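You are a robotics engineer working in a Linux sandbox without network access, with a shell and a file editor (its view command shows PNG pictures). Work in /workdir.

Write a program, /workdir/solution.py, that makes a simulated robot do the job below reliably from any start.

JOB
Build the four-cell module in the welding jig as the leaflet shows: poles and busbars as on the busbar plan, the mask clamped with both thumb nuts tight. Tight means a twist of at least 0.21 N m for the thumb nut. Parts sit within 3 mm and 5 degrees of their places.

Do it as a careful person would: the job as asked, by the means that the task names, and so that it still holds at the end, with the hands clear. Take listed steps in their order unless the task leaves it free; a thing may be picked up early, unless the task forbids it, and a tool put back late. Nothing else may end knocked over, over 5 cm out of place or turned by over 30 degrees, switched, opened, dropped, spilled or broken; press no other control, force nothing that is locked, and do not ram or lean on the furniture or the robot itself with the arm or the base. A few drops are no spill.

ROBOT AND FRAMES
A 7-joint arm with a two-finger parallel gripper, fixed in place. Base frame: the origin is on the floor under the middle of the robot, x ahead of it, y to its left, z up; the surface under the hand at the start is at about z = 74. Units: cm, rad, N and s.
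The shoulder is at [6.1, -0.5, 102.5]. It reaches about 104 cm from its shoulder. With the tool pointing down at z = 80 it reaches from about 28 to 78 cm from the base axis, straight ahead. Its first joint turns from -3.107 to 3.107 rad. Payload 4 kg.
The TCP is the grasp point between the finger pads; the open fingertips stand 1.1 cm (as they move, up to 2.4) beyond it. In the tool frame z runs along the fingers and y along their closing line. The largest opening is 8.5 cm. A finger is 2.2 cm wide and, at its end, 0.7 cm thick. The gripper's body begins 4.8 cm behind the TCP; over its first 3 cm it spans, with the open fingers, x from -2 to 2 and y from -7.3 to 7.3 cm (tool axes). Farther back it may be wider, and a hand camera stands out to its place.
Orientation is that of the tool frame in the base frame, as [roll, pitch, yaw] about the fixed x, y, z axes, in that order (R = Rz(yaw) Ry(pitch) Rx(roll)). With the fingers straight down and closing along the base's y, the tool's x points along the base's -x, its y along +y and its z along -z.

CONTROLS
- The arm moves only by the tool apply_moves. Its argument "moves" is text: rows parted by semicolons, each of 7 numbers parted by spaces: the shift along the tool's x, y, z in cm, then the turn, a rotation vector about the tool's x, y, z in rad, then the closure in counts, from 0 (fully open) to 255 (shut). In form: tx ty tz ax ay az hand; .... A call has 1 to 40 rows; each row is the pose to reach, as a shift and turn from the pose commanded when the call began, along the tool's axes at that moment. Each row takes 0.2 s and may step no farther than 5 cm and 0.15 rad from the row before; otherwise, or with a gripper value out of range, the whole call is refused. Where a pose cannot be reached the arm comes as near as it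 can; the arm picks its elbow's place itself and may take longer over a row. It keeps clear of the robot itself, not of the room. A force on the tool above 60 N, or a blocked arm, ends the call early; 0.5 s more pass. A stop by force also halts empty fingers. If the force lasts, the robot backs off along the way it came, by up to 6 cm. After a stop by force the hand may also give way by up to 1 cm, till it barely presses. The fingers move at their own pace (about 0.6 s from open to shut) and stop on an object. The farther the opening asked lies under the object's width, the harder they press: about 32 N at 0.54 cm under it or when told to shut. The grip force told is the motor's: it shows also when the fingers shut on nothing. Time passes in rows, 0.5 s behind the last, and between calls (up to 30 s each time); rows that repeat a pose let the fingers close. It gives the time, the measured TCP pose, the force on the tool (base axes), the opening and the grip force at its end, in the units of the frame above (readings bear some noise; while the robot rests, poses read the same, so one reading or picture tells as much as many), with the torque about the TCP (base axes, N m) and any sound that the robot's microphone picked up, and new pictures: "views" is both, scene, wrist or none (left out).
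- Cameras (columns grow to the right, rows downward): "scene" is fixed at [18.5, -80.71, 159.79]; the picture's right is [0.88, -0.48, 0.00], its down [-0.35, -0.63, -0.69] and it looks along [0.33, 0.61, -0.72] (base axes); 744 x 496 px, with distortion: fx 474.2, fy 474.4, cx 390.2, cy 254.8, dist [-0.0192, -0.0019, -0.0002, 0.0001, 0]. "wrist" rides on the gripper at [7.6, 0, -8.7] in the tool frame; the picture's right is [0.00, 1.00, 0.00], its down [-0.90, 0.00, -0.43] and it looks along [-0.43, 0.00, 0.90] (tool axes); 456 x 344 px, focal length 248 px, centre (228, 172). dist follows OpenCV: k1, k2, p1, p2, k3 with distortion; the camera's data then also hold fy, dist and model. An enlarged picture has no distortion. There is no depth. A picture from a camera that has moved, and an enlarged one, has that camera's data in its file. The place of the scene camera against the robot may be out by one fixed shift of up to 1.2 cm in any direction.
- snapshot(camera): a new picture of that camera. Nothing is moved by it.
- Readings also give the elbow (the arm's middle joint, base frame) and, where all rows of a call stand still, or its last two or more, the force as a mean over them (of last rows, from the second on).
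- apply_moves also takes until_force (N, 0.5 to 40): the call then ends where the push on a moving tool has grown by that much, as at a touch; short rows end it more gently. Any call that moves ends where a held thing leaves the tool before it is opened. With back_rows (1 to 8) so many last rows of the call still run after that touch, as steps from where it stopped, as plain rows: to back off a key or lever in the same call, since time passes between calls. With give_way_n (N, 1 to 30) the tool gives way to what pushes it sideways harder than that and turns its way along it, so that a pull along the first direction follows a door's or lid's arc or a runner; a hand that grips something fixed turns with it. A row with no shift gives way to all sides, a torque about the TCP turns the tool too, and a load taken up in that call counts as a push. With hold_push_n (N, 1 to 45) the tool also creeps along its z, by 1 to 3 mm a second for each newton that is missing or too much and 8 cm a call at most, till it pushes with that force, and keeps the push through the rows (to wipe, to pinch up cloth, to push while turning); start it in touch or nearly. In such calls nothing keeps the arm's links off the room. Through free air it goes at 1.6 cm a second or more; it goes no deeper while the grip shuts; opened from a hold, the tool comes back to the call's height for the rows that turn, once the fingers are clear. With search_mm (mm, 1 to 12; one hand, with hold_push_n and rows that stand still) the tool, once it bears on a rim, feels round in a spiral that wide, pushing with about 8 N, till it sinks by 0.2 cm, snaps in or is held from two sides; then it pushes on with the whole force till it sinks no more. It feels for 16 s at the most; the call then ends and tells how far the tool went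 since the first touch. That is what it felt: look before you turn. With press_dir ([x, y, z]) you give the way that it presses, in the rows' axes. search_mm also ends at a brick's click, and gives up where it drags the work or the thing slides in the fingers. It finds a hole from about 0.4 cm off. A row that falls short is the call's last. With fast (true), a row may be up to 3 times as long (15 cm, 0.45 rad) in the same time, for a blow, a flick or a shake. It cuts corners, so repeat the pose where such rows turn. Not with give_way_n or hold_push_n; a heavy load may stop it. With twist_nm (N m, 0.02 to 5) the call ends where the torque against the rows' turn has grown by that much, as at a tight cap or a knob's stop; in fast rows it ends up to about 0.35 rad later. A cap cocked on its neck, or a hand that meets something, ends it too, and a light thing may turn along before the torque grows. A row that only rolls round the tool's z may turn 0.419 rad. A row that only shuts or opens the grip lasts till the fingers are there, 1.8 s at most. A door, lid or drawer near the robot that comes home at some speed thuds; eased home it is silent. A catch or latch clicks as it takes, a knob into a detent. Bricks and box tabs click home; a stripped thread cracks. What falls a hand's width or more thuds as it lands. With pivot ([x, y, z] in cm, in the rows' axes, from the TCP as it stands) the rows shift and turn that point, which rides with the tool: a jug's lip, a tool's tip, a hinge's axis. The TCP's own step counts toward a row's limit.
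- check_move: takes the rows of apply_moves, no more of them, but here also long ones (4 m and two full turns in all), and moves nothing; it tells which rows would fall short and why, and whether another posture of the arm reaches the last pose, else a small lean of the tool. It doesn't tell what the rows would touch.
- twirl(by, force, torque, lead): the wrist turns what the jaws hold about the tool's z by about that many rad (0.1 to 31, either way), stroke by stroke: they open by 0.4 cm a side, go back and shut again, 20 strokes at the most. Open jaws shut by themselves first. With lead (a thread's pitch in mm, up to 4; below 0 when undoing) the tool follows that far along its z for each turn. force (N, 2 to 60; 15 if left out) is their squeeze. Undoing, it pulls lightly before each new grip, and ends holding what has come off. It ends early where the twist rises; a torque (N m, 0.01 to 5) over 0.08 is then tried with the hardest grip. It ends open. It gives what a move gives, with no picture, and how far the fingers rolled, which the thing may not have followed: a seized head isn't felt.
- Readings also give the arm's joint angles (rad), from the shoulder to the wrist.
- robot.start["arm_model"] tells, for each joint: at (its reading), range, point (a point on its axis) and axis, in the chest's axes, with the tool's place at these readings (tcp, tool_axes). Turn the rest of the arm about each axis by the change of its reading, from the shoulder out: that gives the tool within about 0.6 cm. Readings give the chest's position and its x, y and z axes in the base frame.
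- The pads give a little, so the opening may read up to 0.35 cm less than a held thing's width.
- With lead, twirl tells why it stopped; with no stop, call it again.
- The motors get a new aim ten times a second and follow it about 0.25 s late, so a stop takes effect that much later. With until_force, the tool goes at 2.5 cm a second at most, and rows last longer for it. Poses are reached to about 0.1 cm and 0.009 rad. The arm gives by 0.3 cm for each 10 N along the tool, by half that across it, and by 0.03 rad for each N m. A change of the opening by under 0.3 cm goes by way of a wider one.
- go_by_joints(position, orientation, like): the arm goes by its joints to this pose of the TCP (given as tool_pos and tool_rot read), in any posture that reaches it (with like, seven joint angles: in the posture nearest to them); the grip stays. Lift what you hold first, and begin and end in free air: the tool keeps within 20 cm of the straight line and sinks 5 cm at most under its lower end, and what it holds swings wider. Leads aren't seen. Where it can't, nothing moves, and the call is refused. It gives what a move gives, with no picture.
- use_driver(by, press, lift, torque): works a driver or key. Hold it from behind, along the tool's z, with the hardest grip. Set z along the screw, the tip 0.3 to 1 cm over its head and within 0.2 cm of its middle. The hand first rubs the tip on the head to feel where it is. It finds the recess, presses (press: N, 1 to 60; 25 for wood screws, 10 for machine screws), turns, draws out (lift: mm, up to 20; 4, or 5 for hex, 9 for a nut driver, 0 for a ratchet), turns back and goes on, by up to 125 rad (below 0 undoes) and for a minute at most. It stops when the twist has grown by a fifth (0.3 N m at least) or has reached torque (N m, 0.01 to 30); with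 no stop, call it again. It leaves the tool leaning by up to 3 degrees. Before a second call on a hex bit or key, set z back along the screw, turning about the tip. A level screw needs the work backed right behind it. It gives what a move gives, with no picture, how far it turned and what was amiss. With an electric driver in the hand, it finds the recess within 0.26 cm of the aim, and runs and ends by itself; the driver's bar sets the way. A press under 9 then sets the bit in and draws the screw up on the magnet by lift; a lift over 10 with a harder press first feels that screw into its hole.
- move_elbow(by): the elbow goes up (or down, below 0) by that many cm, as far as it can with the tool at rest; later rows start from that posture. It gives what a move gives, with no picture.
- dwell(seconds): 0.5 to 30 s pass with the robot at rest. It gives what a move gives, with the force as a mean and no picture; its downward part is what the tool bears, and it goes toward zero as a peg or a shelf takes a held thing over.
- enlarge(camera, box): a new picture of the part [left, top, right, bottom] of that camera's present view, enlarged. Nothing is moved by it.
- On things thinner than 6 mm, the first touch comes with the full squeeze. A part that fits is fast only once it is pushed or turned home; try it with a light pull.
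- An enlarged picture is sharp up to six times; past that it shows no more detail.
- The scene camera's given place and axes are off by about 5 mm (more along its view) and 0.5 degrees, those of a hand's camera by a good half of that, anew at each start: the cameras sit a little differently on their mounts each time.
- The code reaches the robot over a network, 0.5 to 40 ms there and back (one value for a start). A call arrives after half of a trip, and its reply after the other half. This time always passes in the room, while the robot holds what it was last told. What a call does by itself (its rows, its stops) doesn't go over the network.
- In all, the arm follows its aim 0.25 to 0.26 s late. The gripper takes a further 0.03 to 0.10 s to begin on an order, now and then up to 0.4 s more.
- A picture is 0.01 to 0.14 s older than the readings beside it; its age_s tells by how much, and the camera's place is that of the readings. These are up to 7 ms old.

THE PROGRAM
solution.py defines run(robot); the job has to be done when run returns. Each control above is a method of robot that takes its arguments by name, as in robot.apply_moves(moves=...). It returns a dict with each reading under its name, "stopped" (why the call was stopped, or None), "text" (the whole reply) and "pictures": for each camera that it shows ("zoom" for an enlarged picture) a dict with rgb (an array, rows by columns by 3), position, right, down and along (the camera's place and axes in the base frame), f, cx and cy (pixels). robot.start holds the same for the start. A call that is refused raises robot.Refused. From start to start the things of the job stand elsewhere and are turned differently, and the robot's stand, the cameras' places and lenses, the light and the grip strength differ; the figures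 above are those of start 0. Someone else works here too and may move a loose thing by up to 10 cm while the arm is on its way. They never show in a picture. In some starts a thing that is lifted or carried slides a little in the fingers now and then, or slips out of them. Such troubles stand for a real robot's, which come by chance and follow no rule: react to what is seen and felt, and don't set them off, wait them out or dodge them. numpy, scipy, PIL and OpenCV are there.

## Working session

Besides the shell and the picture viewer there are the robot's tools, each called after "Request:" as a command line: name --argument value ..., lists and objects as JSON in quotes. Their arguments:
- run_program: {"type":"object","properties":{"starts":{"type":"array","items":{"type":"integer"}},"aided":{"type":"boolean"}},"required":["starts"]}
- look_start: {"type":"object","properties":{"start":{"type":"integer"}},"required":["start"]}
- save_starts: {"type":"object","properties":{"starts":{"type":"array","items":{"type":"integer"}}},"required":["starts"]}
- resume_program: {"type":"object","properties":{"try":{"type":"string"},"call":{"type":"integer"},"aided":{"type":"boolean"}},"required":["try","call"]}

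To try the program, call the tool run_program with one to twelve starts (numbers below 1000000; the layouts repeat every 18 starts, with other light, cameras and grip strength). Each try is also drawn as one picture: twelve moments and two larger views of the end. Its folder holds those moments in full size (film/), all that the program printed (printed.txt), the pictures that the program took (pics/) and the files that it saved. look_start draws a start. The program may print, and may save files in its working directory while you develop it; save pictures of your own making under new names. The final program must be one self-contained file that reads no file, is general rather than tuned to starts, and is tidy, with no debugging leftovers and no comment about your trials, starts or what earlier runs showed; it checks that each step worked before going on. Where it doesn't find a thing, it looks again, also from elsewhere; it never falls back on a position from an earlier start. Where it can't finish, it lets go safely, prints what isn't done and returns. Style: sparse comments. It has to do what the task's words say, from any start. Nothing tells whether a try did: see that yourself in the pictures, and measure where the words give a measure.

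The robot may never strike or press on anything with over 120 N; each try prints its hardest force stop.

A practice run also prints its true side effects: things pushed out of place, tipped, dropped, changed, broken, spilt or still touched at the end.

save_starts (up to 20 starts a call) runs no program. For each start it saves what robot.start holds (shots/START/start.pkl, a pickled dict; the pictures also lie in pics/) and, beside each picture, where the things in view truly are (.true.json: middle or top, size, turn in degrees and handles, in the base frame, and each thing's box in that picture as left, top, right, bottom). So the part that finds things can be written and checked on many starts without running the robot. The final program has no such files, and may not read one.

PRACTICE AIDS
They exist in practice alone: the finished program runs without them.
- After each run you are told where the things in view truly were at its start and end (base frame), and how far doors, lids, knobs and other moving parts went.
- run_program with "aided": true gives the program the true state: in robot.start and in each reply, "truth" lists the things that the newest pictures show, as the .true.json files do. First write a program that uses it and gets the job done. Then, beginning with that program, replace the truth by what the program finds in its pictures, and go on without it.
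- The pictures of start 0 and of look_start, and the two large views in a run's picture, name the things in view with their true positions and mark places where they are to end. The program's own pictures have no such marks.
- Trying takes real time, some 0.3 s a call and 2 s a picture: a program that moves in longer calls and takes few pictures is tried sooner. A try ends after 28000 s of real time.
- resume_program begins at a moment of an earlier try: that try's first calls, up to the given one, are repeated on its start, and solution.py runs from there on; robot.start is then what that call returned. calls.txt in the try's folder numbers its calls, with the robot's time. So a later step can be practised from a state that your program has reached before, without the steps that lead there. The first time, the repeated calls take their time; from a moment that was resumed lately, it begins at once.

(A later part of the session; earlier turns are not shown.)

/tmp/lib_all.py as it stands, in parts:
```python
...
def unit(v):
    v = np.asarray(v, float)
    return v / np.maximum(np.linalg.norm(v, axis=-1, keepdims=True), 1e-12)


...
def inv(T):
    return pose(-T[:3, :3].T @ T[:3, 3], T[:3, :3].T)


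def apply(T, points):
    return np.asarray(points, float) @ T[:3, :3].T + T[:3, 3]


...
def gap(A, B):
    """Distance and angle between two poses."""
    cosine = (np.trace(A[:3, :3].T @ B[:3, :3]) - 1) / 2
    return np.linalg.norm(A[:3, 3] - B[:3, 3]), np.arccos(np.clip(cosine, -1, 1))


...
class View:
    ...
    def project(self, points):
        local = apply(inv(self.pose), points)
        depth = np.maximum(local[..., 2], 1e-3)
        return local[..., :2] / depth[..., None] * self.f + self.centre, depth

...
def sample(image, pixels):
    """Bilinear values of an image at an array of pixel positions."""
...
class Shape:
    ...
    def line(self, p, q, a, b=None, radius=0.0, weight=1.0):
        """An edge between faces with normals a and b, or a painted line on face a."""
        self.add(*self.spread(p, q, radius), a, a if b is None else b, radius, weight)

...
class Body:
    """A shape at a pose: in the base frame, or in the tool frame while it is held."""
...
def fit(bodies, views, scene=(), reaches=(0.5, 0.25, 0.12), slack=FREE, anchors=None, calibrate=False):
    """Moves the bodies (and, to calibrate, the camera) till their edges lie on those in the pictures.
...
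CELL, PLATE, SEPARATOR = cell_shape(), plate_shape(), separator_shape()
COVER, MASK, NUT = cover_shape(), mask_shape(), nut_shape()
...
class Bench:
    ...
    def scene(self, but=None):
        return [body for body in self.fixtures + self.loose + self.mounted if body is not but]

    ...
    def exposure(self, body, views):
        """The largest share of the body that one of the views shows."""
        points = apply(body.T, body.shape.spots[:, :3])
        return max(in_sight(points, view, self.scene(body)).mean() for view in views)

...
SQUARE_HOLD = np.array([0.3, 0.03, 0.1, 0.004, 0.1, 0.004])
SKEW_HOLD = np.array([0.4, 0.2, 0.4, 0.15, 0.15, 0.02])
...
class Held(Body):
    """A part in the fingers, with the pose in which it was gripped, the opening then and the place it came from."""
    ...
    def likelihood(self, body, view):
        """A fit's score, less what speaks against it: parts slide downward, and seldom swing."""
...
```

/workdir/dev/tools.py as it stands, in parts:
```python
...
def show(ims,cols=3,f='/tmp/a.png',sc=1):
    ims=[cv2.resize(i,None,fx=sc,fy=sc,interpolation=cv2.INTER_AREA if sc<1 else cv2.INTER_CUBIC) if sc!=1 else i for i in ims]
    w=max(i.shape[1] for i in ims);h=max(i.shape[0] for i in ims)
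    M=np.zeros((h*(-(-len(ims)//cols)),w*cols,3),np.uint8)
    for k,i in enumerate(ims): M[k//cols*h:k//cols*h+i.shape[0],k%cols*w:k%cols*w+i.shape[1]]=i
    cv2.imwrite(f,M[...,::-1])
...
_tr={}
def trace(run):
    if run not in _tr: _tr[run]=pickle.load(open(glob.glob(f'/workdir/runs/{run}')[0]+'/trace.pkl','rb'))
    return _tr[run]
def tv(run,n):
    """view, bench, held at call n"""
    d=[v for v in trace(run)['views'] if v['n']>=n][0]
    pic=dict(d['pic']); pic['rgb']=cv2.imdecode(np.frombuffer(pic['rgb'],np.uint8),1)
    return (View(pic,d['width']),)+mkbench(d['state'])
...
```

View /tmp/a.png

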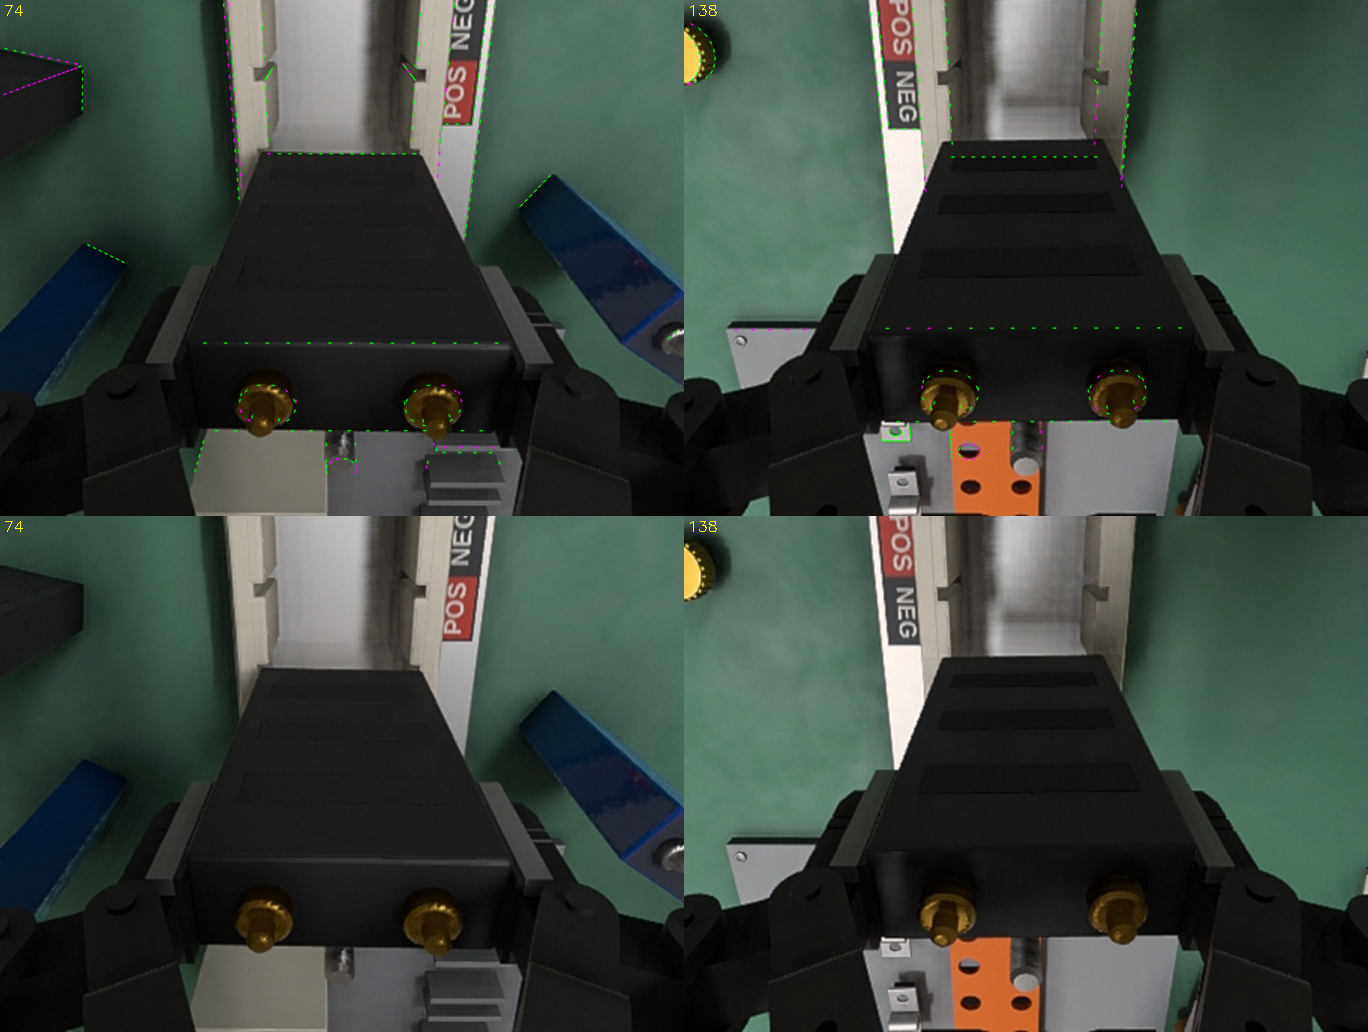

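```bash
cd /workdir/dev; sed -n 1,343p c_vision.py | awk '/^class Shape/,/^class Body/' | head -110; awk '/^def (edge|trace|match|fit|outline|sample|find_edge)/,0' c_vision.py
```

```text
class Shape:
    """A thing's edges, its solid blocks and its coloured faces, in its own frame."""

    def __init__(self, name, step=0.4):
        self.name, self.step = name, step
        self.rows, self.blocks, self.spots = [], [], []

    def add(self, points, tangents, a, b, radius, weight, side=0):
        count = len(points)
        columns = [np.broadcast_to(v, (count, 3)) for v in (points, tangents, a, b)]
        self.rows.append(np.hstack(columns + [np.tile([radius, weight, side], (count, 1))]))

    def spread(self, p, q, margin):
        p, q = np.asarray(p, float), np.asarray(q, float)
        length = np.linalg.norm(q - p)
        count = max(1, int(length / self.step + 0.37))
        marks = margin + (np.arange(count) + 0.5) / count * (length - 2 * margin)
        return p + marks[:, None] * unit(q - p), unit(q - p)

    def line(self, p, q, a, b=None, radius=0.0, weight=1.0):
        """An edge between faces with normals a and b, or a painted line on face a."""
        self.add(*self.spread(p, q, radius), a, a if b is None else b, radius, weight)

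    def ring(self, centre, radius, normal=EZ, wall=0, count=12, weight=1.0):
        """A circle on a face: the rim of a boss (wall 1), of a hole (-1) or a painted one."""
        out = np.array([heading(2 * PI * (i + 0.5) / count) for i in range(count)])
        self.add(centre + radius * out, np.cross(EZ, out), normal, wall * out if wall else normal, 0, weight)

    def sides(self, p, q, radius, weight=1.0):
        """The two outlines of a round bar."""
        for side in (1, -1):
            self.add(*self.spread(p, q, 0), EZ, EZ, radius, weight, side)

    def block(self, low, high, round_=False):
        low, high = np.minimum(low, high), np.maximum(low, high)
        self.blocks.append(np.r_[(low + high) / 2, (high - low) / 2, round_])

    def box(self, low, high, radius=0.0, weight=1.0, bottom=True):
        self.block(low, high)
        corners = np.sort([low, high], axis=0)
        for k, i, j in itertools.product(range(3), (0, 1), (0, 1)):
            m, n = (k + 1) % 3, (k + 2) % 3
            p = corners[0].copy()
            p[m], p[n] = corners[i, m], corners[j, n]
            q = p.copy()
            q[k] = corners[1, k]
            a, b = np.eye(3)[m] * (2 * i - 1), np.eye(3)[n] * (2 * j - 1)
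            if bottom or min(a[2], b[2]) > -1:
                self.line(p, q, a, b, radius, weight)

    def rod(self, x, y, low, high, radius, weight=1.0, cap=1.0):
        self.block([x - radius, y - radius, low], [x + radius, y + radius, high], True)
        if weight:
            self.sides([x, y, low], [x, y, high], radius, weight)
        if cap:
            self.ring(np.array([x, y, high]), radius, EZ, 1, weight=cap)

    def paint(self, colour, low, high, normal, step=0.6):
        ranges = [a + (np.arange(n) + 0.5) / n * (b - a)
                  for a, b in zip(low, high) for n in [max(1, round(abs(b - a) / step))]]
        points = np.array(list(itertools.product(*ranges)))
        self.spots.append(np.hstack([points, np.tile(np.r_[normal, colour], (len(points), 1))]))

    def done(self):
        self.rows = np.vstack(self.rows) if self.rows else np.zeros((0, 15))
        self.spots = np.vstack(self.spots) if self.spots else np.zeros((0, 7))
        self.blocks = np.array(self.blocks)
        self.halves = self.blocks[:, 3:6] * (1 - self.blocks[:, 6:] * [0.18, 0.18, 0])
        self.low = (self.blocks[:, :3] - self.blocks[:, 3:6]).min(0)
        self.high = (self.blocks[:, :3] + self.blocks[:, 3:6]).max(0)
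        self.middle = (self.low + self.high) / 2
        self.corners = np.array(list(itertools.product(*zip(self.low, self.high))))
        self.radius = np.linalg.norm(self.high - self.low) / 2
        return self


class Body:
def sample(image, pixels):
    """Bilinear values of an image at an array of pixel positions."""
    flat = pixels.reshape(-1, 2).astype(np.float32)
    padded = np.zeros((-(-max(len(flat), 1) // 256) * 256, 2), np.float32)
    padded[:len(flat)] = flat
    values = cv2.remap(image, padded.reshape(-1, 256, 2), None, cv2.INTER_LINEAR, borderMode=cv2.BORDER_REPLICATE)
    return values.reshape((-1,) + image.shape[2:])[:len(flat)].reshape(pixels.shape[:-1] + image.shape[2:])


class Shape:
    """A thing's edges, its solid blocks and its coloured faces, in its own frame."""

    def __init__(self, name, step=0.4):
        self.name, self.step = name, step
        self.rows, self.blocks, self.spots = [], [], []

    def add(self, points, tangents, a, b, radius, weight, side=0):
        count = len(points)
        columns = [np.broadcast_to(v, (count, 3)) for v in (points, tangents, a, b)]
        self.rows.append(np.hstack(columns + [np.tile([radius, weight, side], (count, 1))]))

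    def spread(self, p, q, margin):
        p, q = np.asarray(p, float), np.asarray(q, float)
        length = np.linalg.norm(q - p)
        count = max(1, int(length / self.step + 0.37))
        marks = margin + (np.arange(count) + 0.5) / count * (length - 2 * margin)
        return p + marks[:, None] * unit(q - p), unit(q - p)

    def line(self, p, q, a, b=None, radius=0.0, weight=1.0):
        """An edge between faces with normals a and b, or a painted line on face a."""
        self.add(*self.spread(p, q, radius), a, a if b is None else b, radius, weight)

    def ring(self, centre, radius, normal=EZ, wall=0, count=12, weight=1.0):
        """A circle on a face: the rim of a boss (wall 1), of a hole (-1) or a painted one."""
        out = np.array([heading(2 * PI * (i + 0.5) / count) for i in range(count)])
        self.add(centre + radius * out, np.cross(EZ, out), normal, wall * out if wall else normal, 0, weight)

    def sides(self, p, q, radius, weight=1.0):
        """The two outlines of a round bar."""
        for side in (1, -1):
            self.add(*self.spread(p, q, 0), EZ, EZ, radius, weight, side)

    def block(self, low, high, round_=False):
        low, high = np.minimum(low, high), np.maximum(low, high)
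        self.blocks.append(np.r_[(low + high) / 2, (high - low) / 2, round_])

    def box(self, low, high, radius=0.0, weight=1.0, bottom=True):
        self.block(low, high)
        corners = np.sort([low, high], axis=0)
        for k, i, j in itertools.product(range(3), (0, 1), (0, 1)):
            m, n = (k + 1) % 3, (k + 2) % 3
            p = corners[0].copy()
            p[m], p[n] = corners[i, m], corners[j, n]
            q = p.copy()
            q[k] = corners[1, k]
            a, b = np.eye(3)[m] * (2 * i - 1), np.eye(3)[n] * (2 * j - 1)
            if bottom or min(a[2], b[2]) > -1:
                self.line(p, q, a, b, radius, weight)

    def rod(self, x, y, low, high, radius, weight=1.0, cap=1.0):
        self.block([x - radius, y - radius, low], [x + radius, y + radius, high], True)
        if weight:
            self.sides([x, y, low], [x, y, high], radius, weight)
        if cap:
            self.ring(np.array([x, y, high]), radius, EZ, 1, weight=cap)

    def paint(self, colour, low, high, normal, step=0.6):
        ranges = [a + (np.arange(n) + 0.5) / n * (b - a)
                  for a, b in zip(low, high) for n in [max(1, round(abs(b - a) / step))]]
        points = np.array(list(itertools.product(*ranges)))
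        self.spots.append(np.hstack([points, np.tile(np.r_[normal, colour], (len(points), 1))]))

    def done(self):
        self.rows = np.vstack(self.rows) if self.rows else np.zeros((0, 15))
        self.spots = np.vstack(self.spots) if self.spots else np.zeros((0, 7))
        self.blocks = np.array(self.blocks)
        self.halves = self.blocks[:, 3:6] * (1 - self.blocks[:, 6:] * [0.18, 0.18, 0])
        self.low = (self.blocks[:, :3] - self.blocks[:, 3:6]).min(0)
        self.high = (self.blocks[:, :3] + self.blocks[:, 3:6]).max(0)
        self.middle = (self.low + self.high) / 2
        self.corners = np.array(list(itertools.product(*zip(self.low, self.high))))
        self.radius = np.linalg.norm(self.high - self.low) / 2
        return self


class Body:
    """A shape at a pose: in the base frame, or in the tool frame while it is held."""

    def __init__(self, shape, T, held=False):
        self.shape, self.T, self.held = shape, T, held
        self.score = 0.0

    def seen_from(self, view):
        return view.tool @ self.T if self.held else self.T

    @property
    def middle(self):
        return apply(self.T, self.shape.middle)


def clearance(shape, poses, bodies, cap=3.0):
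    """For each pose of the shape, its gap to the nearest of the bodies (below zero where they overlap)."""
    poses = np.reshape(poses, (-1, 4, 4))
    result = np.full(len(poses), float(cap))
    halves = shape.halves
    middles = poses[:, :3, :3] @ shape.middle + poses[:, :3, 3]
    for body in bodies:
        spans = np.linalg.norm(middles - body.middle, axis=1)
        near = np.flatnonzero(spans < shape.radius + body.shape.radius + cap)
        if not len(near):
            continue
        local = inv(body.T) @ poses[near]
        centres = shape.blocks[:, :3] @ local[:, :3, :3].transpose(0, 2, 1) + local[:, None, :3, 3]
        extents = halves @ np.abs(local[:, :3, :3]).transpose(0, 2, 1)
        apart = centres[:, :, None] - body.shape.blocks[:, :3]
        gaps = (np.abs(apart) - extents[:, :, None] - body.shape.halves).max(3)
        p, i, k = np.nonzero(gaps < cap)
        R, t, a, b = local[p, :3, :3], apart[p, i, k], body.shape.halves[k], halves[i]
        Q = np.abs(R)
        faces = np.abs(np.einsum("ni,nij->nj", t, R)) - np.einsum("ni,nij->nj", a, Q) - b
        one, two = [1, 2, 0], [2, 0, 1]
        edges = (np.abs(t[:, two, None] * R[:, one] - t[:, one, None] * R[:, two])
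                 - a[:, one, None] * Q[:, two] - a[:, two, None] * Q[:, one]
                 - b[:, None, one] * Q[:, :, two] - b[:, None, two] * Q[:, :, one])
        edges = np.where(Q < 0.999, edges / np.sqrt(np.maximum(1 - Q * Q, 1e-6)), -np.inf)
        np.minimum.at(result, near[p], np.maximum(gaps[p, i, k], np.maximum(faces.max(1), edges.max((1, 2)))))
    return result


def lowest(shape, T):
    return np.min(apply(T, shape.blocks[:, :3])[:, 2] - shape.blocks[:, 3:6] @ np.abs(T[2, :3]))


def blocked(points, eye, shape, T, grow):
    """Which points the shape hides from the eye."""
    back = inv(T)
    start, end = apply(back, points), apply(back, eye)
    hidden = np.zeros(len(points), bool)
    way = end - start
    share = np.clip(np.sum((shape.middle - start) * way, 1) / np.sum(way * way, 1), 0, 1)
    near = np.linalg.norm(start + share[:, None] * way - shape.middle, axis=1) < shape.radius + abs(grow) * 2
    if not near.any():
        return hidden
    way = way[near]
    skip = (0.04 + 2.5 * max(grow, 0)) / np.linalg.norm(way, axis=1)[:, None]
    way = np.where(np.abs(way) < 1e-9, 1e-9, way)[:, None]
    start = start[near, None] - shape.blocks[:, :3]
    half = np.maximum(shape.blocks[:, 3:6] + grow, 1e-3)
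    a, b = (-half - start) / way, (half - start) / way
    enter, leave = np.minimum(a, b).max(2), np.maximum(a, b).min(2)
    rods = shape.blocks[:, 6] > 0
    if rods.any():
        s, w = start[:, rods, :2], way[..., :2]
        ww = np.sum(w * w, 2)
        mid = -np.sum(s * w, 2) / ww
        spare = mid ** 2 - (np.sum(s * s, 2) - half[rods, 0] ** 2) / ww
        chord = np.where(spare > 0, np.sqrt(np.abs(spare)), -1)
        enter[:, rods] = np.maximum(enter[:, rods], mid - chord)
        leave[:, rods] = np.minimum(leave[:, rods], mid + chord)
    hidden[near] = np.any(np.minimum(leave, 1) > np.maximum(enter, skip), axis=1)
    return hidden


def in_sight(points, view, others, own=None):
    """Which points lie in the picture and are hidden neither by the hand nor by the other bodies."""
    pixels, depth = view.project(points)
    clear = view.inside(pixels) & (depth > 2)
    screens = [(hand_shape(view.opening), view.tool, 0.05)]
    screens += [(body.shape, body.seen_from(view), -0.02 if body is own else 0.04) for body in others
                if body.shape not in (TABLE, WALL)]
    for shape, T, grow in screens:
        if clear.any():
            clear[clear] = ~blocked(points[clear], view.eye, shape, T, grow)
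    return clear


def outline(shape, T, eye):
    """The shape's edge points as seen from the eye, in its own frame: points, tangents and weights."""
    rows = shape.rows
    points, tangents, a, b = rows[:, 0:3], rows[:, 3:6], rows[:, 6:9], rows[:, 9:12]
    radius, weight, side = rows[:, 12:13], rows[:, 13], rows[:, 14:15]
    sight = unit(apply(inv(T), eye) - points)
    front_a, front_b = np.sum(a * sight, 1), np.sum(b * sight, 1)
    across = np.cross(tangents, sight)
    slant = np.linalg.norm(across, axis=1)
    across = unit(across)
    painted = np.sum(a * b, 1) > 0.99
    crease = (front_a > 0) & (front_b > 0) & ~painted
    out = np.where(crease[:, None], unit(a + b), across * np.sign(np.sum(across * (a + b), 1))[:, None])
    moved = np.where(side != 0, points + radius * side * across, points + radius * (out - a - b))
    shows = (side[:, 0] != 0) | (np.maximum(front_a, front_b) > 0.15)
    return moved, tangents, weight * shows * (slant > 0.2) * np.where(crease, 0.3, 1.0)


class Edges:
    """The steps in a picture that lie near a body's predicted edges."""

    def __init__(self, body, view, scene, reach):
        self.body, self.view = body, view
        T = body.seen_from(view)
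        points, tangents, weight = outline(body.shape, T, view.eye)
        keep = weight > 0
        keep[keep] = in_sight(apply(T, points[keep]), view, [b for b in scene if b is not body] + [body], body)
        self.index = np.flatnonzero(keep)
        self.points, self.weight = points[keep], weight[keep]
        self.count = len(self.points)
        if not self.count:
            return
        pixels, depth = view.project(apply(T, self.points))
        along = unit(view.project(apply(T, self.points + 0.01 * tangents[keep]))[0] - pixels)
        self.pixels, self.normal, self.scale = pixels, along[:, ::-1] * [1, -1], depth / view.f
        span = int(np.clip(reach / self.scale.min(), 2, 45)) + 2
        offsets = np.arange(-span, span + 1.0)
        grid = pixels[:, None] + offsets[:, None] * self.normal[:, None]
        profile = sum(sample(view.smooth(), grid + s * along[:, None]) for s in (-1.5, 0, 1.5)) / 3
        slope = np.linalg.norm(profile[:, 2:] - profile[:, :-2], axis=2) / 2
        left, mid, right = slope[:, :-2], slope[:, 1:-1], slope[:, 2:]
        place = offsets[2:-2] + 0.5 * (left - right) / np.minimum(left - 2 * mid + right, -1e-6)
        peak = (mid > left) & (mid >= right) & (mid > 2.0) & view.inside(grid[:, 2:-2], 1)
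        peak &= np.abs(place) <= np.maximum(reach / self.scale, 2)[:, None]
        strength = np.where(peak, mid, 0)
        best = np.argsort(-strength, axis=1)[:, :4]
        self.strength, self.place = (np.take_along_axis(v, best, 1) for v in (strength, place))
        self.trust = np.sqrt(self.strength / (self.strength[:, :1] + 1e-6)) * np.minimum(self.strength / 6, 1)

    def misses(self, tolerance):
        """World points, their distances (cm) from the likeliest steps, and how far these count."""
        world = apply(self.body.seen_from(self.view), self.points)
        moved = np.sum((self.view.project(world)[0] - self.pixels) * self.normal, 1)
        miss = (moved[:, None] - self.place) * self.scale[:, None]
        width = np.maximum(tolerance, 0.6 * self.scale)[:, None]
        liking = self.trust / (1 + (miss / width) ** 2)
        pick = np.argmax(liking, 1)[:, None]
        miss, liking = (np.take_along_axis(v, pick, 1)[:, 0] for v in (miss, liking))
        return world, miss, liking

    def pull(self, world):
        """Change of the miss for a shift of each world point."""
        camera = self.view.pose
        local = apply(inv(camera), world)
        tilt = -np.sum(self.normal * local[:, :2], 1) / local[:, 2]
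        return np.column_stack([self.normal, tilt]) @ camera[:3, :3].T


FREE = np.array([2.0, 2.0, 2.0, 0.5, 0.5, 0.5])
LEVEL = np.array([2.0, 2.0, 0.05, 0.001, 0.001, 0.5])
RESTING = np.array([2.0, 2.0, 0.01, 0.001, 0.001, 0.5])
MOUNT = np.array([0.3, 0.3, 0.3, 0.006, 0.006, 0.006])


def offset(T, origin, about):
    return np.r_[apply(T, about) - apply(origin, about), rotvec(T[:3, :3] @ origin[:3, :3].T)]


def fit(bodies, views, scene=(), reaches=(0.5, 0.25, 0.12), slack=FREE, anchors=None, calibrate=False):
    """Moves the bodies (and, to calibrate, the camera) till their edges lie on those in the pictures.

    `slack` is how far each of a pose's six numbers may be expected to lie from the anchor pose.
    Each body's score becomes the share of its edges that were found.
    """
    anchors = anchors or [body.T.copy() for body in bodies]
    size = 6 * len(bodies) + 6
    stiffness = np.r_[np.tile(slack, len(bodies)), MOUNT if calibrate else np.full(6, 1e-7)] ** -2.0
    found = []
    for reach in reaches:
        found = [(i, Edges(body, view, scene, reach)) for i, body in enumerate(bodies) for view in views]
        found = [(i, edges) for i, edges in found if edges.count]
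        for tolerance in reach * np.array([0.7, 0.45, 0.3, 0.25]):
            drift = [offset(body.T, anchor, body.shape.middle) for body, anchor in zip(bodies, anchors)]
            drift.append(offset(View.fix, np.eye(4), np.zeros(3)) * calibrate)
            H, g = np.diag(stiffness), stiffness * np.concatenate(drift)
            for i, edges in found:
                world, miss, liking = edges.misses(tolerance)
                pull, body, view = edges.pull(world), bodies[i], edges.view
                frame = view.tool[:3, :3] if body.held else np.eye(3)
                lever = world - apply(body.seen_from(view), body.shape.middle)
                J = np.zeros((edges.count, size))
                J[:, 6 * i:6 * i + 6] = np.hstack([pull @ frame, np.cross(lever, pull) @ frame])
                frame = view.reported[:3, :3]
                J[:, -6:] = -np.hstack([pull @ frame, np.cross(world - view.eye, pull) @ frame])
                weight = edges.weight * liking ** 2 / (0.06 ** 2 + edges.scale ** 2)
                H += J.T @ (J * weight[:, None])
                g += J.T @ (weight * miss)
            step = -np.linalg.solve(H, g).reshape(-1, 6)
            for body, change in zip(bodies, step):
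                body.T = shifted(turned(body.T, change[3:], body.middle), change[:3])
            if calibrate:
                View.fix = pose(View.fix[:3, 3] + step[-1, :3], rot(step[-1, 3:]) @ View.fix[:3, :3])
    for i, body in enumerate(bodies):
        mine = [edges for j, edges in found if j == i]
        body.evidence = sum(edges.weight.sum() for edges in mine)
        body.score = sum(edges.weight @ edges.misses(0.06)[2] for edges in mine) / (body.evidence + 3)
    return found
```

```bash
cd /workdir/dev; sed -n 85,122p tools.py; cat py.sh; grep -n "def slid_poses" -A22 *.py | grep -v "^old"
```

```text
def mkbody(t):
    b=Body(ALL[t[0]],t[1].copy(),t[2]); b.score=t[3]; b.width=t[4]; return b
def mkbench(s):
    View.fix,View.gain=s['fix'],s['gain']
    B=Bench(); B.border=s['border']; B.fixtures,B.loose,B.mounted=([mkbody(t) for t in s[k]] for k in ('fixtures','loose','mounted'))
    if len(B.fixtures)>3: B.table,B.jig,B.tray,B.rack=B.fixtures[:4]
    return B,(s['held'] and mkbody(s['held']))
_tr={}
def trace(run):
    if run not in _tr: _tr[run]=pickle.load(open(glob.glob(f'/workdir/runs/{run}')[0]+'/trace.pkl','rb'))
    return _tr[run]
def tv(run,n):
    """view, bench, held at call n"""
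    d=[v for v in trace(run)['views'] if v['n']>=n][0]
    pic=dict(d['pic']); pic['rgb']=cv2.imdecode(np.frombuffer(pic['rgb'],np.uint8),1)
    return (View(pic,d['width']),)+mkbench(d['state'])
def over(run,n,sc=1.3,plain=False):
    v,B,h=tv(run,n); bs=[b for b in B.scene() if b.shape is not TABLE]+([h] if h else [])
    im=draw(v,[] if plain else bs,bs,sc); cv2.putText(im,str(n),(3,15),0,.5,(255,255,0),1); return im
def topmap(B,extra=(),sc=4.2):
    im=np.full((int(85*sc),int(130*sc),3),255,np.uint8)
    px=lambda p:np.round(np.stack([(65-p[...,1])*sc,(100-p[...,0])*sc],-1)*16).astype(np.int32)
    cv2.polylines(im,[px(B.border)],True,(0,150,0),1,cv2.LINE_AA,4)
    for r in (72,):
        cv2.polylines(im,[px(np.array([[6.1,-.5,0]+r*heading(a) for a in np.linspace(-1.2,1.2,50)]))],False,(255,0,0),1,cv2.LINE_AA,4)
    C={CELL:(0,0,255),PLATE:(0,0,0),COVER:(255,120,0),NUT:(200,160,0),MASK:(150,0,150),RED_BAR:(255,0,0)}
    for b in B.scene()[1:]+list(extra):
        for k in b.shape.blocks:
            P=apply(b.T,k[:3]+k[3:6]*np.array(list(itertools.product((1,-1),repeat=3))))
            cv2.polylines(im,[cv2.convexHull(px(P))],True,C.get(b.shape,(130,130,130)),1,cv2.LINE_AA,4)
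    return im
class _R: pass
def mk(run,n):
    t=trace(run); r=_R(); am=t['start']['arm_model']
    r.start={'arm_model':am,'chest position':[0,0,102.48],'tool_pos':[45,0,110],'tool_rot':[PI,0,PI],'width':8.5,'joint angles':am['at']}
    S={v['n']:v['state'] for v in t['views']}; S.update(t['states']); k=max(k for k in S if k<=n)
    m=Builder(r); m.bench,m.held=mkbench(S[k]); m.arm.aim=S[k]['aim']; return m
def P_(T): return "%s r%s" % (T[:3, 3].round(2), np.round(np.degrees(rotvec(T[:3, :3])), 1))
#!/bin/bash
cd /workdir/dev; OMP_NUM_THREADS=1 PYTHONPATH=/workdir/dev:$PYTHONPATH timeout ${T:-550} python3 "$@"
e_find.py:289:def slid_poses(shape, T, view, square):
e_find.py-290-    """The likeliest poses, in the tool frame, of a part that may have slid or swung between the pads."""
e_find.py-291-    if edge_on(shape, view.opening):
e_find.py-292-        return [shifted(T, slide * EZ) for slide in (0.5, 1.0, 1.5, 2.0)]
e_find.py-293-    pads = (tip_reach(view.opening) - 1) * EZ
e_find.py-294-    rolls = (0,) if square else np.arange(-3, 4) * 0.08
e_find.py-295-    tilted = [turned(turned(T, roll * EX, pads), pitch * EY, pads) for pitch in np.arange(-12, 13) * 0.06 for roll in rolls]
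e_find.py-296-    shifts = np.array(list(itertools.product(np.arange(-7, 8) * 0.3, [0], np.arange(-3, 12) * 0.3)))
e_find.py-297-    poses = np.repeat(tilted, len(shifts), 0)
e_find.py-298-    poses[:, :3, 3] += np.tile(shifts, (len(tilted), 1))
e_find.py-299-    poses = poses[between_pads(shape, poses, view.opening)]
e_find.py-300-    poses = poses[np.argsort(-merit(shape, view.tool @ poses, [view], 0.2, 120))]
e_find.py-301-    best = list(poses[np.abs(poses[:, :3, :3] - T[:3, :3]).max((1, 2)) < 0.01][:3])
e_find.py-302-    for P in poses[:200]:
e_find.py-303-        if len(best) < 7 and all(np.dot(gap(P, other), (1, 4)) > 0.7 for other in best):
e_find.py-304-            best.append(P)
e_find.py-305-    return best
e_find.py-306-
e_find.py-307-
e_find.py-308-def levelled(T, height=None):
e_find.py-309-    """The nearest upright pose."""
e_find.py-310-    position = T[:3, 3] if height is None else [T[0, 3], T[1, 3], height]
e_find.py-311-    return pose(position, rot(aligning(T[:3, 2], EZ)) @ T[:3, :3])
```

```bash
cd /workdir/dev; cat > /tmp/q5.py <<'E'
from tools import *
import tools, os
tot=0; 
for d in sorted(glob.glob('/workdir/runs/0[23][780]_start*')):
    run=os.path.basename(d)
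    if run[:3] not in ('027','028','030'): continue
    tools._tr.clear()
    try: vs=trace(run)['views']
    except Exception as e: continue
    prev=None; out=[]
    for x in vs:
        h=x['state']['held']
        if not h or h[0]!='end plate': prev=None; continue
        v,B,h=tv(run,x['n'])
        if prev is None: prev=dict(anchor=h.T.copy(), a=h.T.copy(), b=h.T.copy())
        res=[]
        for key,reaches in (('a',(0.5,0.25,0.1)),('b',(1.0,0.5,0.25,0.1))):
            b=Body(PLATE,prev[key].copy(),True)
            fit([b],[v],B.scene(),reaches,SQUARE_HOLD,[prev['anchor']]); res.append(b); prev[key]=b.T
        tot+=1
        dd=res[0].T[:3,3]-res[1].T[:3,3]
        if np.abs(dd).max()>0.1: out.append("  %d h%.1f anchor %s a %s %.2f b %s %.2f"%(x['n'],(v.tool@h.T)[2,3]-B.jig.T[2,3],prev['anchor'][:3,3].round(2),res[0].T[:3,3].round(2),res[0].score,res[1].T[:3,3].round(2),res[1].score))
    if out: print(run,len(out)); print("\n".join(out[:5]))
print(tot)
E
./py.sh /tmp/q5.py
```

```text
027_start108 2
  104 h4.8 anchor [3.68 0.   9.01] a [3.75 0.   8.99] 0.81 b [4.25 0.   8.62] 0.54
  107 h4.8 anchor [3.68 0.   9.01] a [3.75 0.   8.99] 0.81 b [ 4.37 -0.    8.48] 0.56
027_start111 1
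  103 h2.6 anchor [-3.89  0.    5.53] a [-4.01 -0.    5.38] 0.40 b [-4.13 -0.    5.27] 0.39
027_start112 1
  71 h7.9 anchor [0.   0.   9.44] a [ 0.1  -0.    9.46] 0.81 b [ 0.3  -0.    9.45] 0.76
027_start113 1
  108 h4.8 anchor [3.68 0.   9.01] a [3.98 0.   8.93] 0.73 b [4.02 0.   8.8 ] 0.61
027_start114 1
  290 h2.7 anchor [-5.82  0.    5.53] a [-5.53  0.    5.9 ] 0.79 b [-5.37  0.01  6.  ] 0.82
028_start121 1
  76 h4.8 anchor [0.   0.   9.44] a [0.1  0.   9.41] 0.64 b [-0.46  0.    9.42] 0.83
028_start123 1
  101 h7.9 anchor [0.   0.   9.44] a [ 0.13 -0.    9.45] 0.80 b [ 0.39 -0.    9.45] 0.72
028_start126 2
  104 h4.7 anchor [3.68 0.   9.01] a [ 3.64 -0.    9.05] 0.82 b [ 4.13 -0.    8.82] 0.72
  107 h4.8 anchor [3.68 0.   9.01] a [ 3.66 -0.    8.98] 0.69 b [3.97 0.   8.9 ] 0.60
028_start130 3
  101 h7.9 anchor [0.   0.   9.44] a [ 0.2  -0.    9.45] 0.40 b [ 0.71 -0.    9.46] 0.48
  104 h4.9 anchor [0.   0.   9.44] a [ 0.19 -0.    9.46] 0.45 b [ 0.73 -0.    9.45] 0.43
  107 h4.7 anchor [0.   0.   9.44] a [ 0.2  -0.    9.44] 0.56 b [ 0.73 -0.    9.45] 0.49
028_start131 1
  107 h4.9 anchor [3.68 0.   9.01] a [3.67 0.   8.95] 0.71 b [ 4.22 -0.    8.77] 0.58
030_start133 1
  70 h7.9 anchor [0.   0.   9.44] a [0.06 0.   9.46] 0.82 b [0.35 0.   9.47] 0.79
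030_start136 1
  71 h7.8 anchor [0.   0.   9.44] a [-0.03  0.    9.48] 0.79 b [0.26 0.   9.47] 0.77
030_start143 1
  97 h7.9 anchor [0.   0.   9.44] a [ 0.06 -0.    9.44] 0.79 b [ 0.3  -0.    9.43] 0.75
284
```

```bash
cd /workdir/dev; cat > /tmp/q6.py <<'E'
from tools import *
import tools, os, functools
tot=0
for d in sorted(glob.glob('/workdir/runs/0[23][780]_start*')):
    run=os.path.basename(d)
    if run[:3] not in ('027','028','030'): continue
    tools._tr.clear()
    vs=trace(run)['views']
    g=None; out=[]
    for x in vs:
        h=x['state']['held']
        if not h: g=None; continue
        if g is None or g[0]!=h[0]: g=(h[0],h[1].copy()); continue
        if gap(g[1],h[1])[0]<0.25: continue
        v,B,h=tv(run,x['n'])
        H=Held.__new__(Held); H.shape,H.gripped,H.width=h.shape,g[1],h.width
        sq=np.abs(g[1][1,:3]).max()>0.998 or h.shape is NUT
        slack=SQUARE_HOLD if sq else SKEW_HOLD
        a=Body(h.shape,h.T,True); fit([a],[v],B.scene(),(0.5,0.25,0.1),slack)
        b=Body(h.shape,g[1],True); fit([b],[v],B.scene(),(0.4,0.2,0.1),slack*[1,1,3,1,1,1])
        wa,wb=H.likelihood(a,v),H.likelihood(b,v); tot+=1
        if wb>wa+0.05 and gap(a.T,b.T)[0]>0.12: out.append("  %d %s h%.1f grip %s a %s %.2f b %s %.2f"%(x['n'],h.shape.name,(v.tool@h.T)[2,3]-B.jig.T[2,3],g[1][:3,3].round(2),a.T[:3,3].round(2),wa,b.T[:3,3].round(2),wb))
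    if out: print(run,len(out)); print("\n".join(out[:4]))
print(tot)
E
./py.sh /tmp/q6.py
```

```text
027_start108 1
  453 red end busbar h12.4 grip [0.   0.   2.57] a [-0.14  0.01  2.9 ] 0.77 b [0.01 0.01 2.67] 0.82
027_start113 2
  112 end plate h4.3 grip [3.68 0.   9.01] a [4.02 0.   8.93] 0.64 b [3.73 0.   8.94] 0.75
  123 end plate h4.7 grip [3.68 0.   9.01] a [4.3 0.  8.8] 0.73 b [ 3.86 -0.    9.06] 0.80
027_start114 6
  146 end plate h4.1 grip [0.   0.   9.44] a [-0.57  0.    9.49] 0.72 b [ 0.16 -0.    9.48] 0.78
  188 end plate h4.1 grip [0.   0.   9.44] a [-0.55 -0.    9.49] 0.73 b [ 0.19 -0.    9.45] 0.79
  232 end plate h4.7 grip [0.   0.   9.44] a [-0.57 -0.    9.51] 0.75 b [ 0.19 -0.    9.49] 0.80
  235 end plate h4.6 grip [0.   0.   9.44] a [-0.57 -0.    9.51] 0.75 b [ 0.18 -0.    9.49] 0.80
028_start125 2
  597 black end busbar h12.8 grip [0.   0.   2.57] a [ 0.32 -0.01  2.58] 0.69 b [0.09 0.02 2.7 ] 0.76
  613 black end busbar h12.3 grip [0.   0.   2.57] a [0.32 0.01 2.61] 0.65 b [0.07 0.02 2.73] 0.78
030_start134 2
  404 link busbar h12.3 grip [0.   0.   2.57] a [-0.3   0.    3.01] 0.73 b [-0.09 -0.    2.67] 0.84
  408 link busbar h11.6 grip [0.   0.   2.57] a [-0.31 -0.    2.99] 0.73 b [-0.1  -0.    2.66] 0.84
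030_start140 2
  366 cell h9.5 grip [0.   0.   9.62] a [ 0.24 -0.01 10.18] 0.57 b [ 0.07 -0.    9.73] 0.69
  385 cell h9.5 grip [0.   0.   9.62] a [ 0.26 -0.01  9.98] 0.55 b [-0.04 -0.01  9.82] 0.76
030_start142 15
  134 end plate h4.8 grip [0.   0.   9.44] a [-0.72  0.    9.62] 0.70 b [ 0.01 -0.    9.69] 0.81
  137 end plate h4.3 grip [0.   0.   9.44] a [-0.72  0.    9.63] 0.73 b [ 0.01 -0.    9.67] 0.82
  142 end plate h4.7 grip [0.   0.   9.44] a [-0.71  0.01  9.62] 0.71 b [0.02 0.   9.65] 0.80
  145 end plate h4.3 grip [0.   0.   9.44] a [-0.72  0.    9.62] 0.72 b [ 0.01 -0.    9.68] 0.80
234
```

```bash
cd /workdir/dev; sed -i 's/if wb>wa+0.05 and/if wa-0.02<wb<=wa+0.05 and/; s/out\[:4\]/out[:3]/' /tmp/q6.py; ./py.sh /tmp/q6.py | cut -c1-130
```

```text
027_start111 2
  430 link busbar h12.3 grip [0.   0.   2.57] a [-0.07 -0.01  2.96] 0.84 b [-0.02 -0.01  2.79] 0.85
  433 link busbar h12.3 grip [0.   0.   2.57] a [-0.11 -0.01  2.94] 0.84 b [-0.01 -0.01  2.78] 0.85
027_start114 22
  139 end plate h4.8 grip [0.   0.   9.44] a [-0.56 -0.    9.5 ] 0.78 b [0.19 0.   9.44] 0.81
  142 end plate h4.8 grip [0.   0.   9.44] a [-0.57 -0.    9.48] 0.76 b [ 0.16 -0.    9.51] 0.79
  152 end plate h4.1 grip [0.   0.   9.44] a [-0.57 -0.    9.48] 0.77 b [ 0.17 -0.    9.45] 0.77
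027_start116 1
  270 cell h11.5 grip [0.   0.   9.62] a [ 0.04  0.   10.05] 0.79 b [ 0.09 -0.    9.89] 0.81
027_start119 1
  191 separator h4.8 grip [ 0.    0.   10.05] a [-0.35 -0.01 10.05] 0.86 b [-0.18 -0.01 10.09] 0.86
028_start123 2
  74 end plate h4.8 grip [0.   0.   9.44] a [ 0.05 -0.    9.46] 0.81 b [ 0.01 -0.    9.59] 0.80
  591 thumb nut h15.4 grip [0.  0.  2.7] a [-0.21 -0.01  3.19] 0.78 b [-0.08 -0.    3.05] 0.78
028_start124 1
  222 separator h0.2 grip [ 0.    0.   10.05] a [-0.39  0.01 10.06] 0.77 b [ 0.04  0.   10.06] 0.77
028_start125 4
  601 black end busbar h12.2 grip [0.   0.   2.57] a [0.19 0.   2.57] 0.69 b [0.05 0.01 2.55] 0.71
  609 black end busbar h12.8 grip [0.   0.   2.57] a [0.31 0.01 2.61] 0.66 b [0.02 0.02 2.65] 0.70
  618 black end busbar h12.8 grip [0.   0.   2.57] a [0.29 0.01 2.61] 0.68 b [0.06 0.02 2.66] 0.67
028_start128 1
  160 separator h4.8 grip [ 0.    0.   10.05] a [ 0.43 -0.01 10.09] 0.77 b [ 0.39 -0.   10.24] 0.78
028_start129 1
  630 red end busbar h12.4 grip [0.   0.   2.57] a [-0.07  0.02  2.77] 0.83 b [0.03 0.   2.61] 0.85
028_start131 5
  248 separator h5.2 grip [ 0.    0.   10.05] a [-0.53  0.   11.26] 0.84 b [-0.12  0.   10.07] 0.82
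  255 separator h4.7 grip [ 0.    0.   10.05] a [-0.73 -0.01 11.24] 0.74 b [-0.13 -0.02 10.05] 0.73
  273 separator h5.2 grip [ 0.    0.   10.05] a [-0.72 -0.01 11.25] 0.72 b [-0.15 -0.02 10.05] 0.72
030_start132 2
  679 red end busbar h12.4 grip [0.   0.   2.57] a [-0.07 -0.03  2.94] 0.78 b [ 0.13 -0.    2.61] 0.80
  760 black end busbar h12.2 grip [0.   0.   2.57] a [ 0.05 -0.03  2.94] 0.75 b [ 0.13 -0.02  2.73] 0.76
030_start139 3
  392 cover h12.4 grip [ 2.95 -0.    1.5 ] a [3.14 0.01 2.13] 0.75 b [ 3.16 -0.03  1.98] 0.73
  527 red end busbar h12.4 grip [0.   0.   2.57] a [-0.07  0.01  2.88] 0.81 b [ 0.1 -0.   2.6] 0.83
  536 red end busbar h12.2 grip [0.   0.   2.57] a [-0.06  0.01  2.88] 0.81 b [ 0.1  -0.    2.61] 0.83
030_start140 1
  372 cell h9.5 grip [0.   0.   9.62] a [-0.1  -0.01 10.04] 0.76 b [-0.03 -0.01  9.8 ] 0.77
030_start141 14
  130 end plate h4.8 grip [0.   0.   9.44] a [-0.54 -0.01  9.59] 0.72 b [ 0.18 -0.    9.51] 0.73
  133 end plate h4.2 grip [0.   0.   9.44] a [-0.56 -0.01  9.6 ] 0.69 b [ 0.2  -0.    9.48] 0.73
  138 end plate h4.7 grip [0.   0.   9.44] a [-0.55 -0.01  9.59] 0.73 b [ 0.19 -0.    9.49] 0.73
030_start142 1
  180 end plate h4.7 grip [0.   0.   9.44] a [-0.64 -0.    9.62] 0.76 b [0.15 0.   9.62] 0.80
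234
```

```bash
cd /workdir/dev; cat > /tmp/q7.py <<'E'
from tools import *
import tools
ims=[]
for run in ('030_start133','030_start136','030_start143','030_start139'):
    vs=trace(run)['views']
    for x in vs:
        if len(x['state']['mounted']) in (1,2) and not x['state']['held']:
            v,B,h=tv(run,x['n']); b=B.mounted[0]
            if B.exposure(b,[v])<0.3: continue
            e=apply(inv(b.T),v.eye); k=np.sign(e[0])
            if abs(unit(e)[0])<0.4 or v.f<300: continue
            fit([b],[v],B.scene(),(0.3,0.15,0.1),np.array([.1,.1,.02,.01,.01,.02]))
            zs=np.arange(11.5,-0.5,-0.025); ys=np.arange(-3.5,3.5,0.025)
            P=np.stack(np.broadcast_arrays(k*1.2,ys[None],zs[:,None]),-1)
            px=v.project(apply(b.T,P.reshape(-1,3)))[0].reshape(len(zs),len(ys),2)
            im=np.clip(sample(v.rgb,px).astype(float)*4,0,255).astype(np.uint8).copy()
            for z in range(12): cv2.line(im,(0,int((11.5-z)/.025)),(14,int((11.5-z)/.025)),(255,0,0)); cv2.putText(im,str(z),(16,int((11.5-z)/.025)+4),0,.35,(255,255,0))
            ims.append(im); break
for run,n in (('030_start133',73),('030_start136',74)):
    v,B,h=tv(run,n); T=v.tool@h.T; k=np.sign(apply(inv(T),v.eye)[0]); print(h.T[:3,3])
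    zs=np.arange(11.5,-0.5,-0.025); ys=np.arange(-3.5,3.5,0.025)
    P=np.stack(np.broadcast_arrays(k*1.2,ys[None],zs[:,None]),-1)
    px=v.project(apply(T,P.reshape(-1,3)))[0].reshape(len(zs),len(ys),2)
    ims.append(np.clip(sample(v.rgb,px).astype(float)*4,0,255).astype(np.uint8).copy())
show(ims,len(ims),sc=0.8)
E
./py.sh /tmp/q7.py
```

```text
[0.065 0.    9.457]
[-0.028  0.002  9.479]
```

View /tmp/a.png

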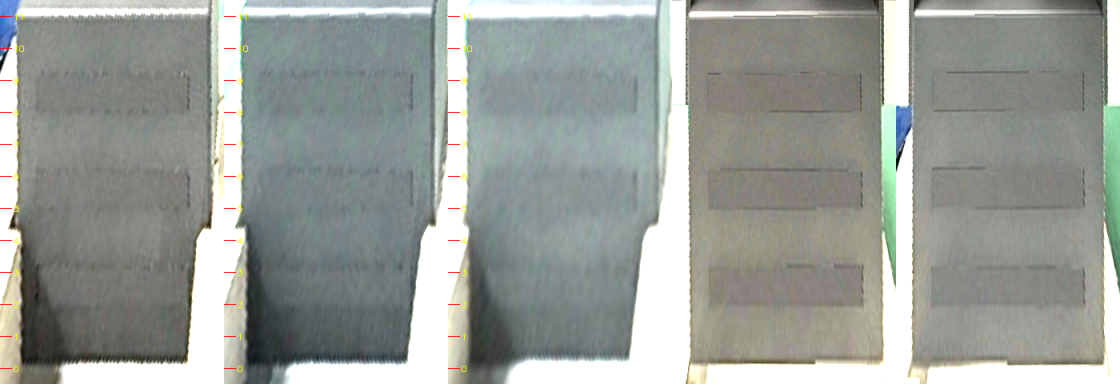

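```bash
cd /workdir/dev; grep -n "^def votes" -A16 e_find.py; grep -n "def colour_share" -A14 e_find.py; grep -n "def colours\|def tint\|def classes" -A26 c_vision.py | head -50
```

```text
125:def votes(points, views, colour, screens=()):
126-    """The share of views in which each point shows that colour."""
127-    total, count = 0, 0.5
128-    for view in views:
129-        index, seen = look_up(view, apply(inv(view.pose), points))
130-        for body in screens:
131-            seen[seen] = ~blocked(points[seen], view.eye, body.shape, body.T, 0.0)
132-        total, count = total + seen * (colour_maps(view)[colour][index] / 255), count + seen
133-    return total / count
134-
135-
136-def redness(T, views):
137-    """How red the top of a cell at this pose is beside its positive pole."""
138-    spots = CELL.spots[(CELL.spots[:, 6] == RED) & (CELL.spots[:, 5] > 0)]
139-    return votes(apply(T, spots[:, :3]), views, RED).mean()
140-
141-
212:def colour_share(body, views, scene):
213-    """How much of what should be seen of the body shows its colours."""
214-    spots = body.shape.spots
215-    total, count = 0.0, 0.5 + 0.02 * len(spots)
216-    for view in views:
217-        T = body.seen_from(view)
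218-        points, normals = apply(T, spots[:, :3]), spots[:, 3:6] @ T[:3, :3].T
219-        weight = ramp(np.sum(unit(view.eye - points) * normals, 1), 0.05, 0.4)
220-        index, seen = look_up(view, apply(inv(view.pose), points))
221-        weight *= seen & in_sight(points, view, [other for other in scene if other is not body])
222-        total += weight @ colour_maps(view)[spots[:, 6].astype(int), index] / 255
223-        count += weight.sum()
224-    return total / count
225-
226-
```

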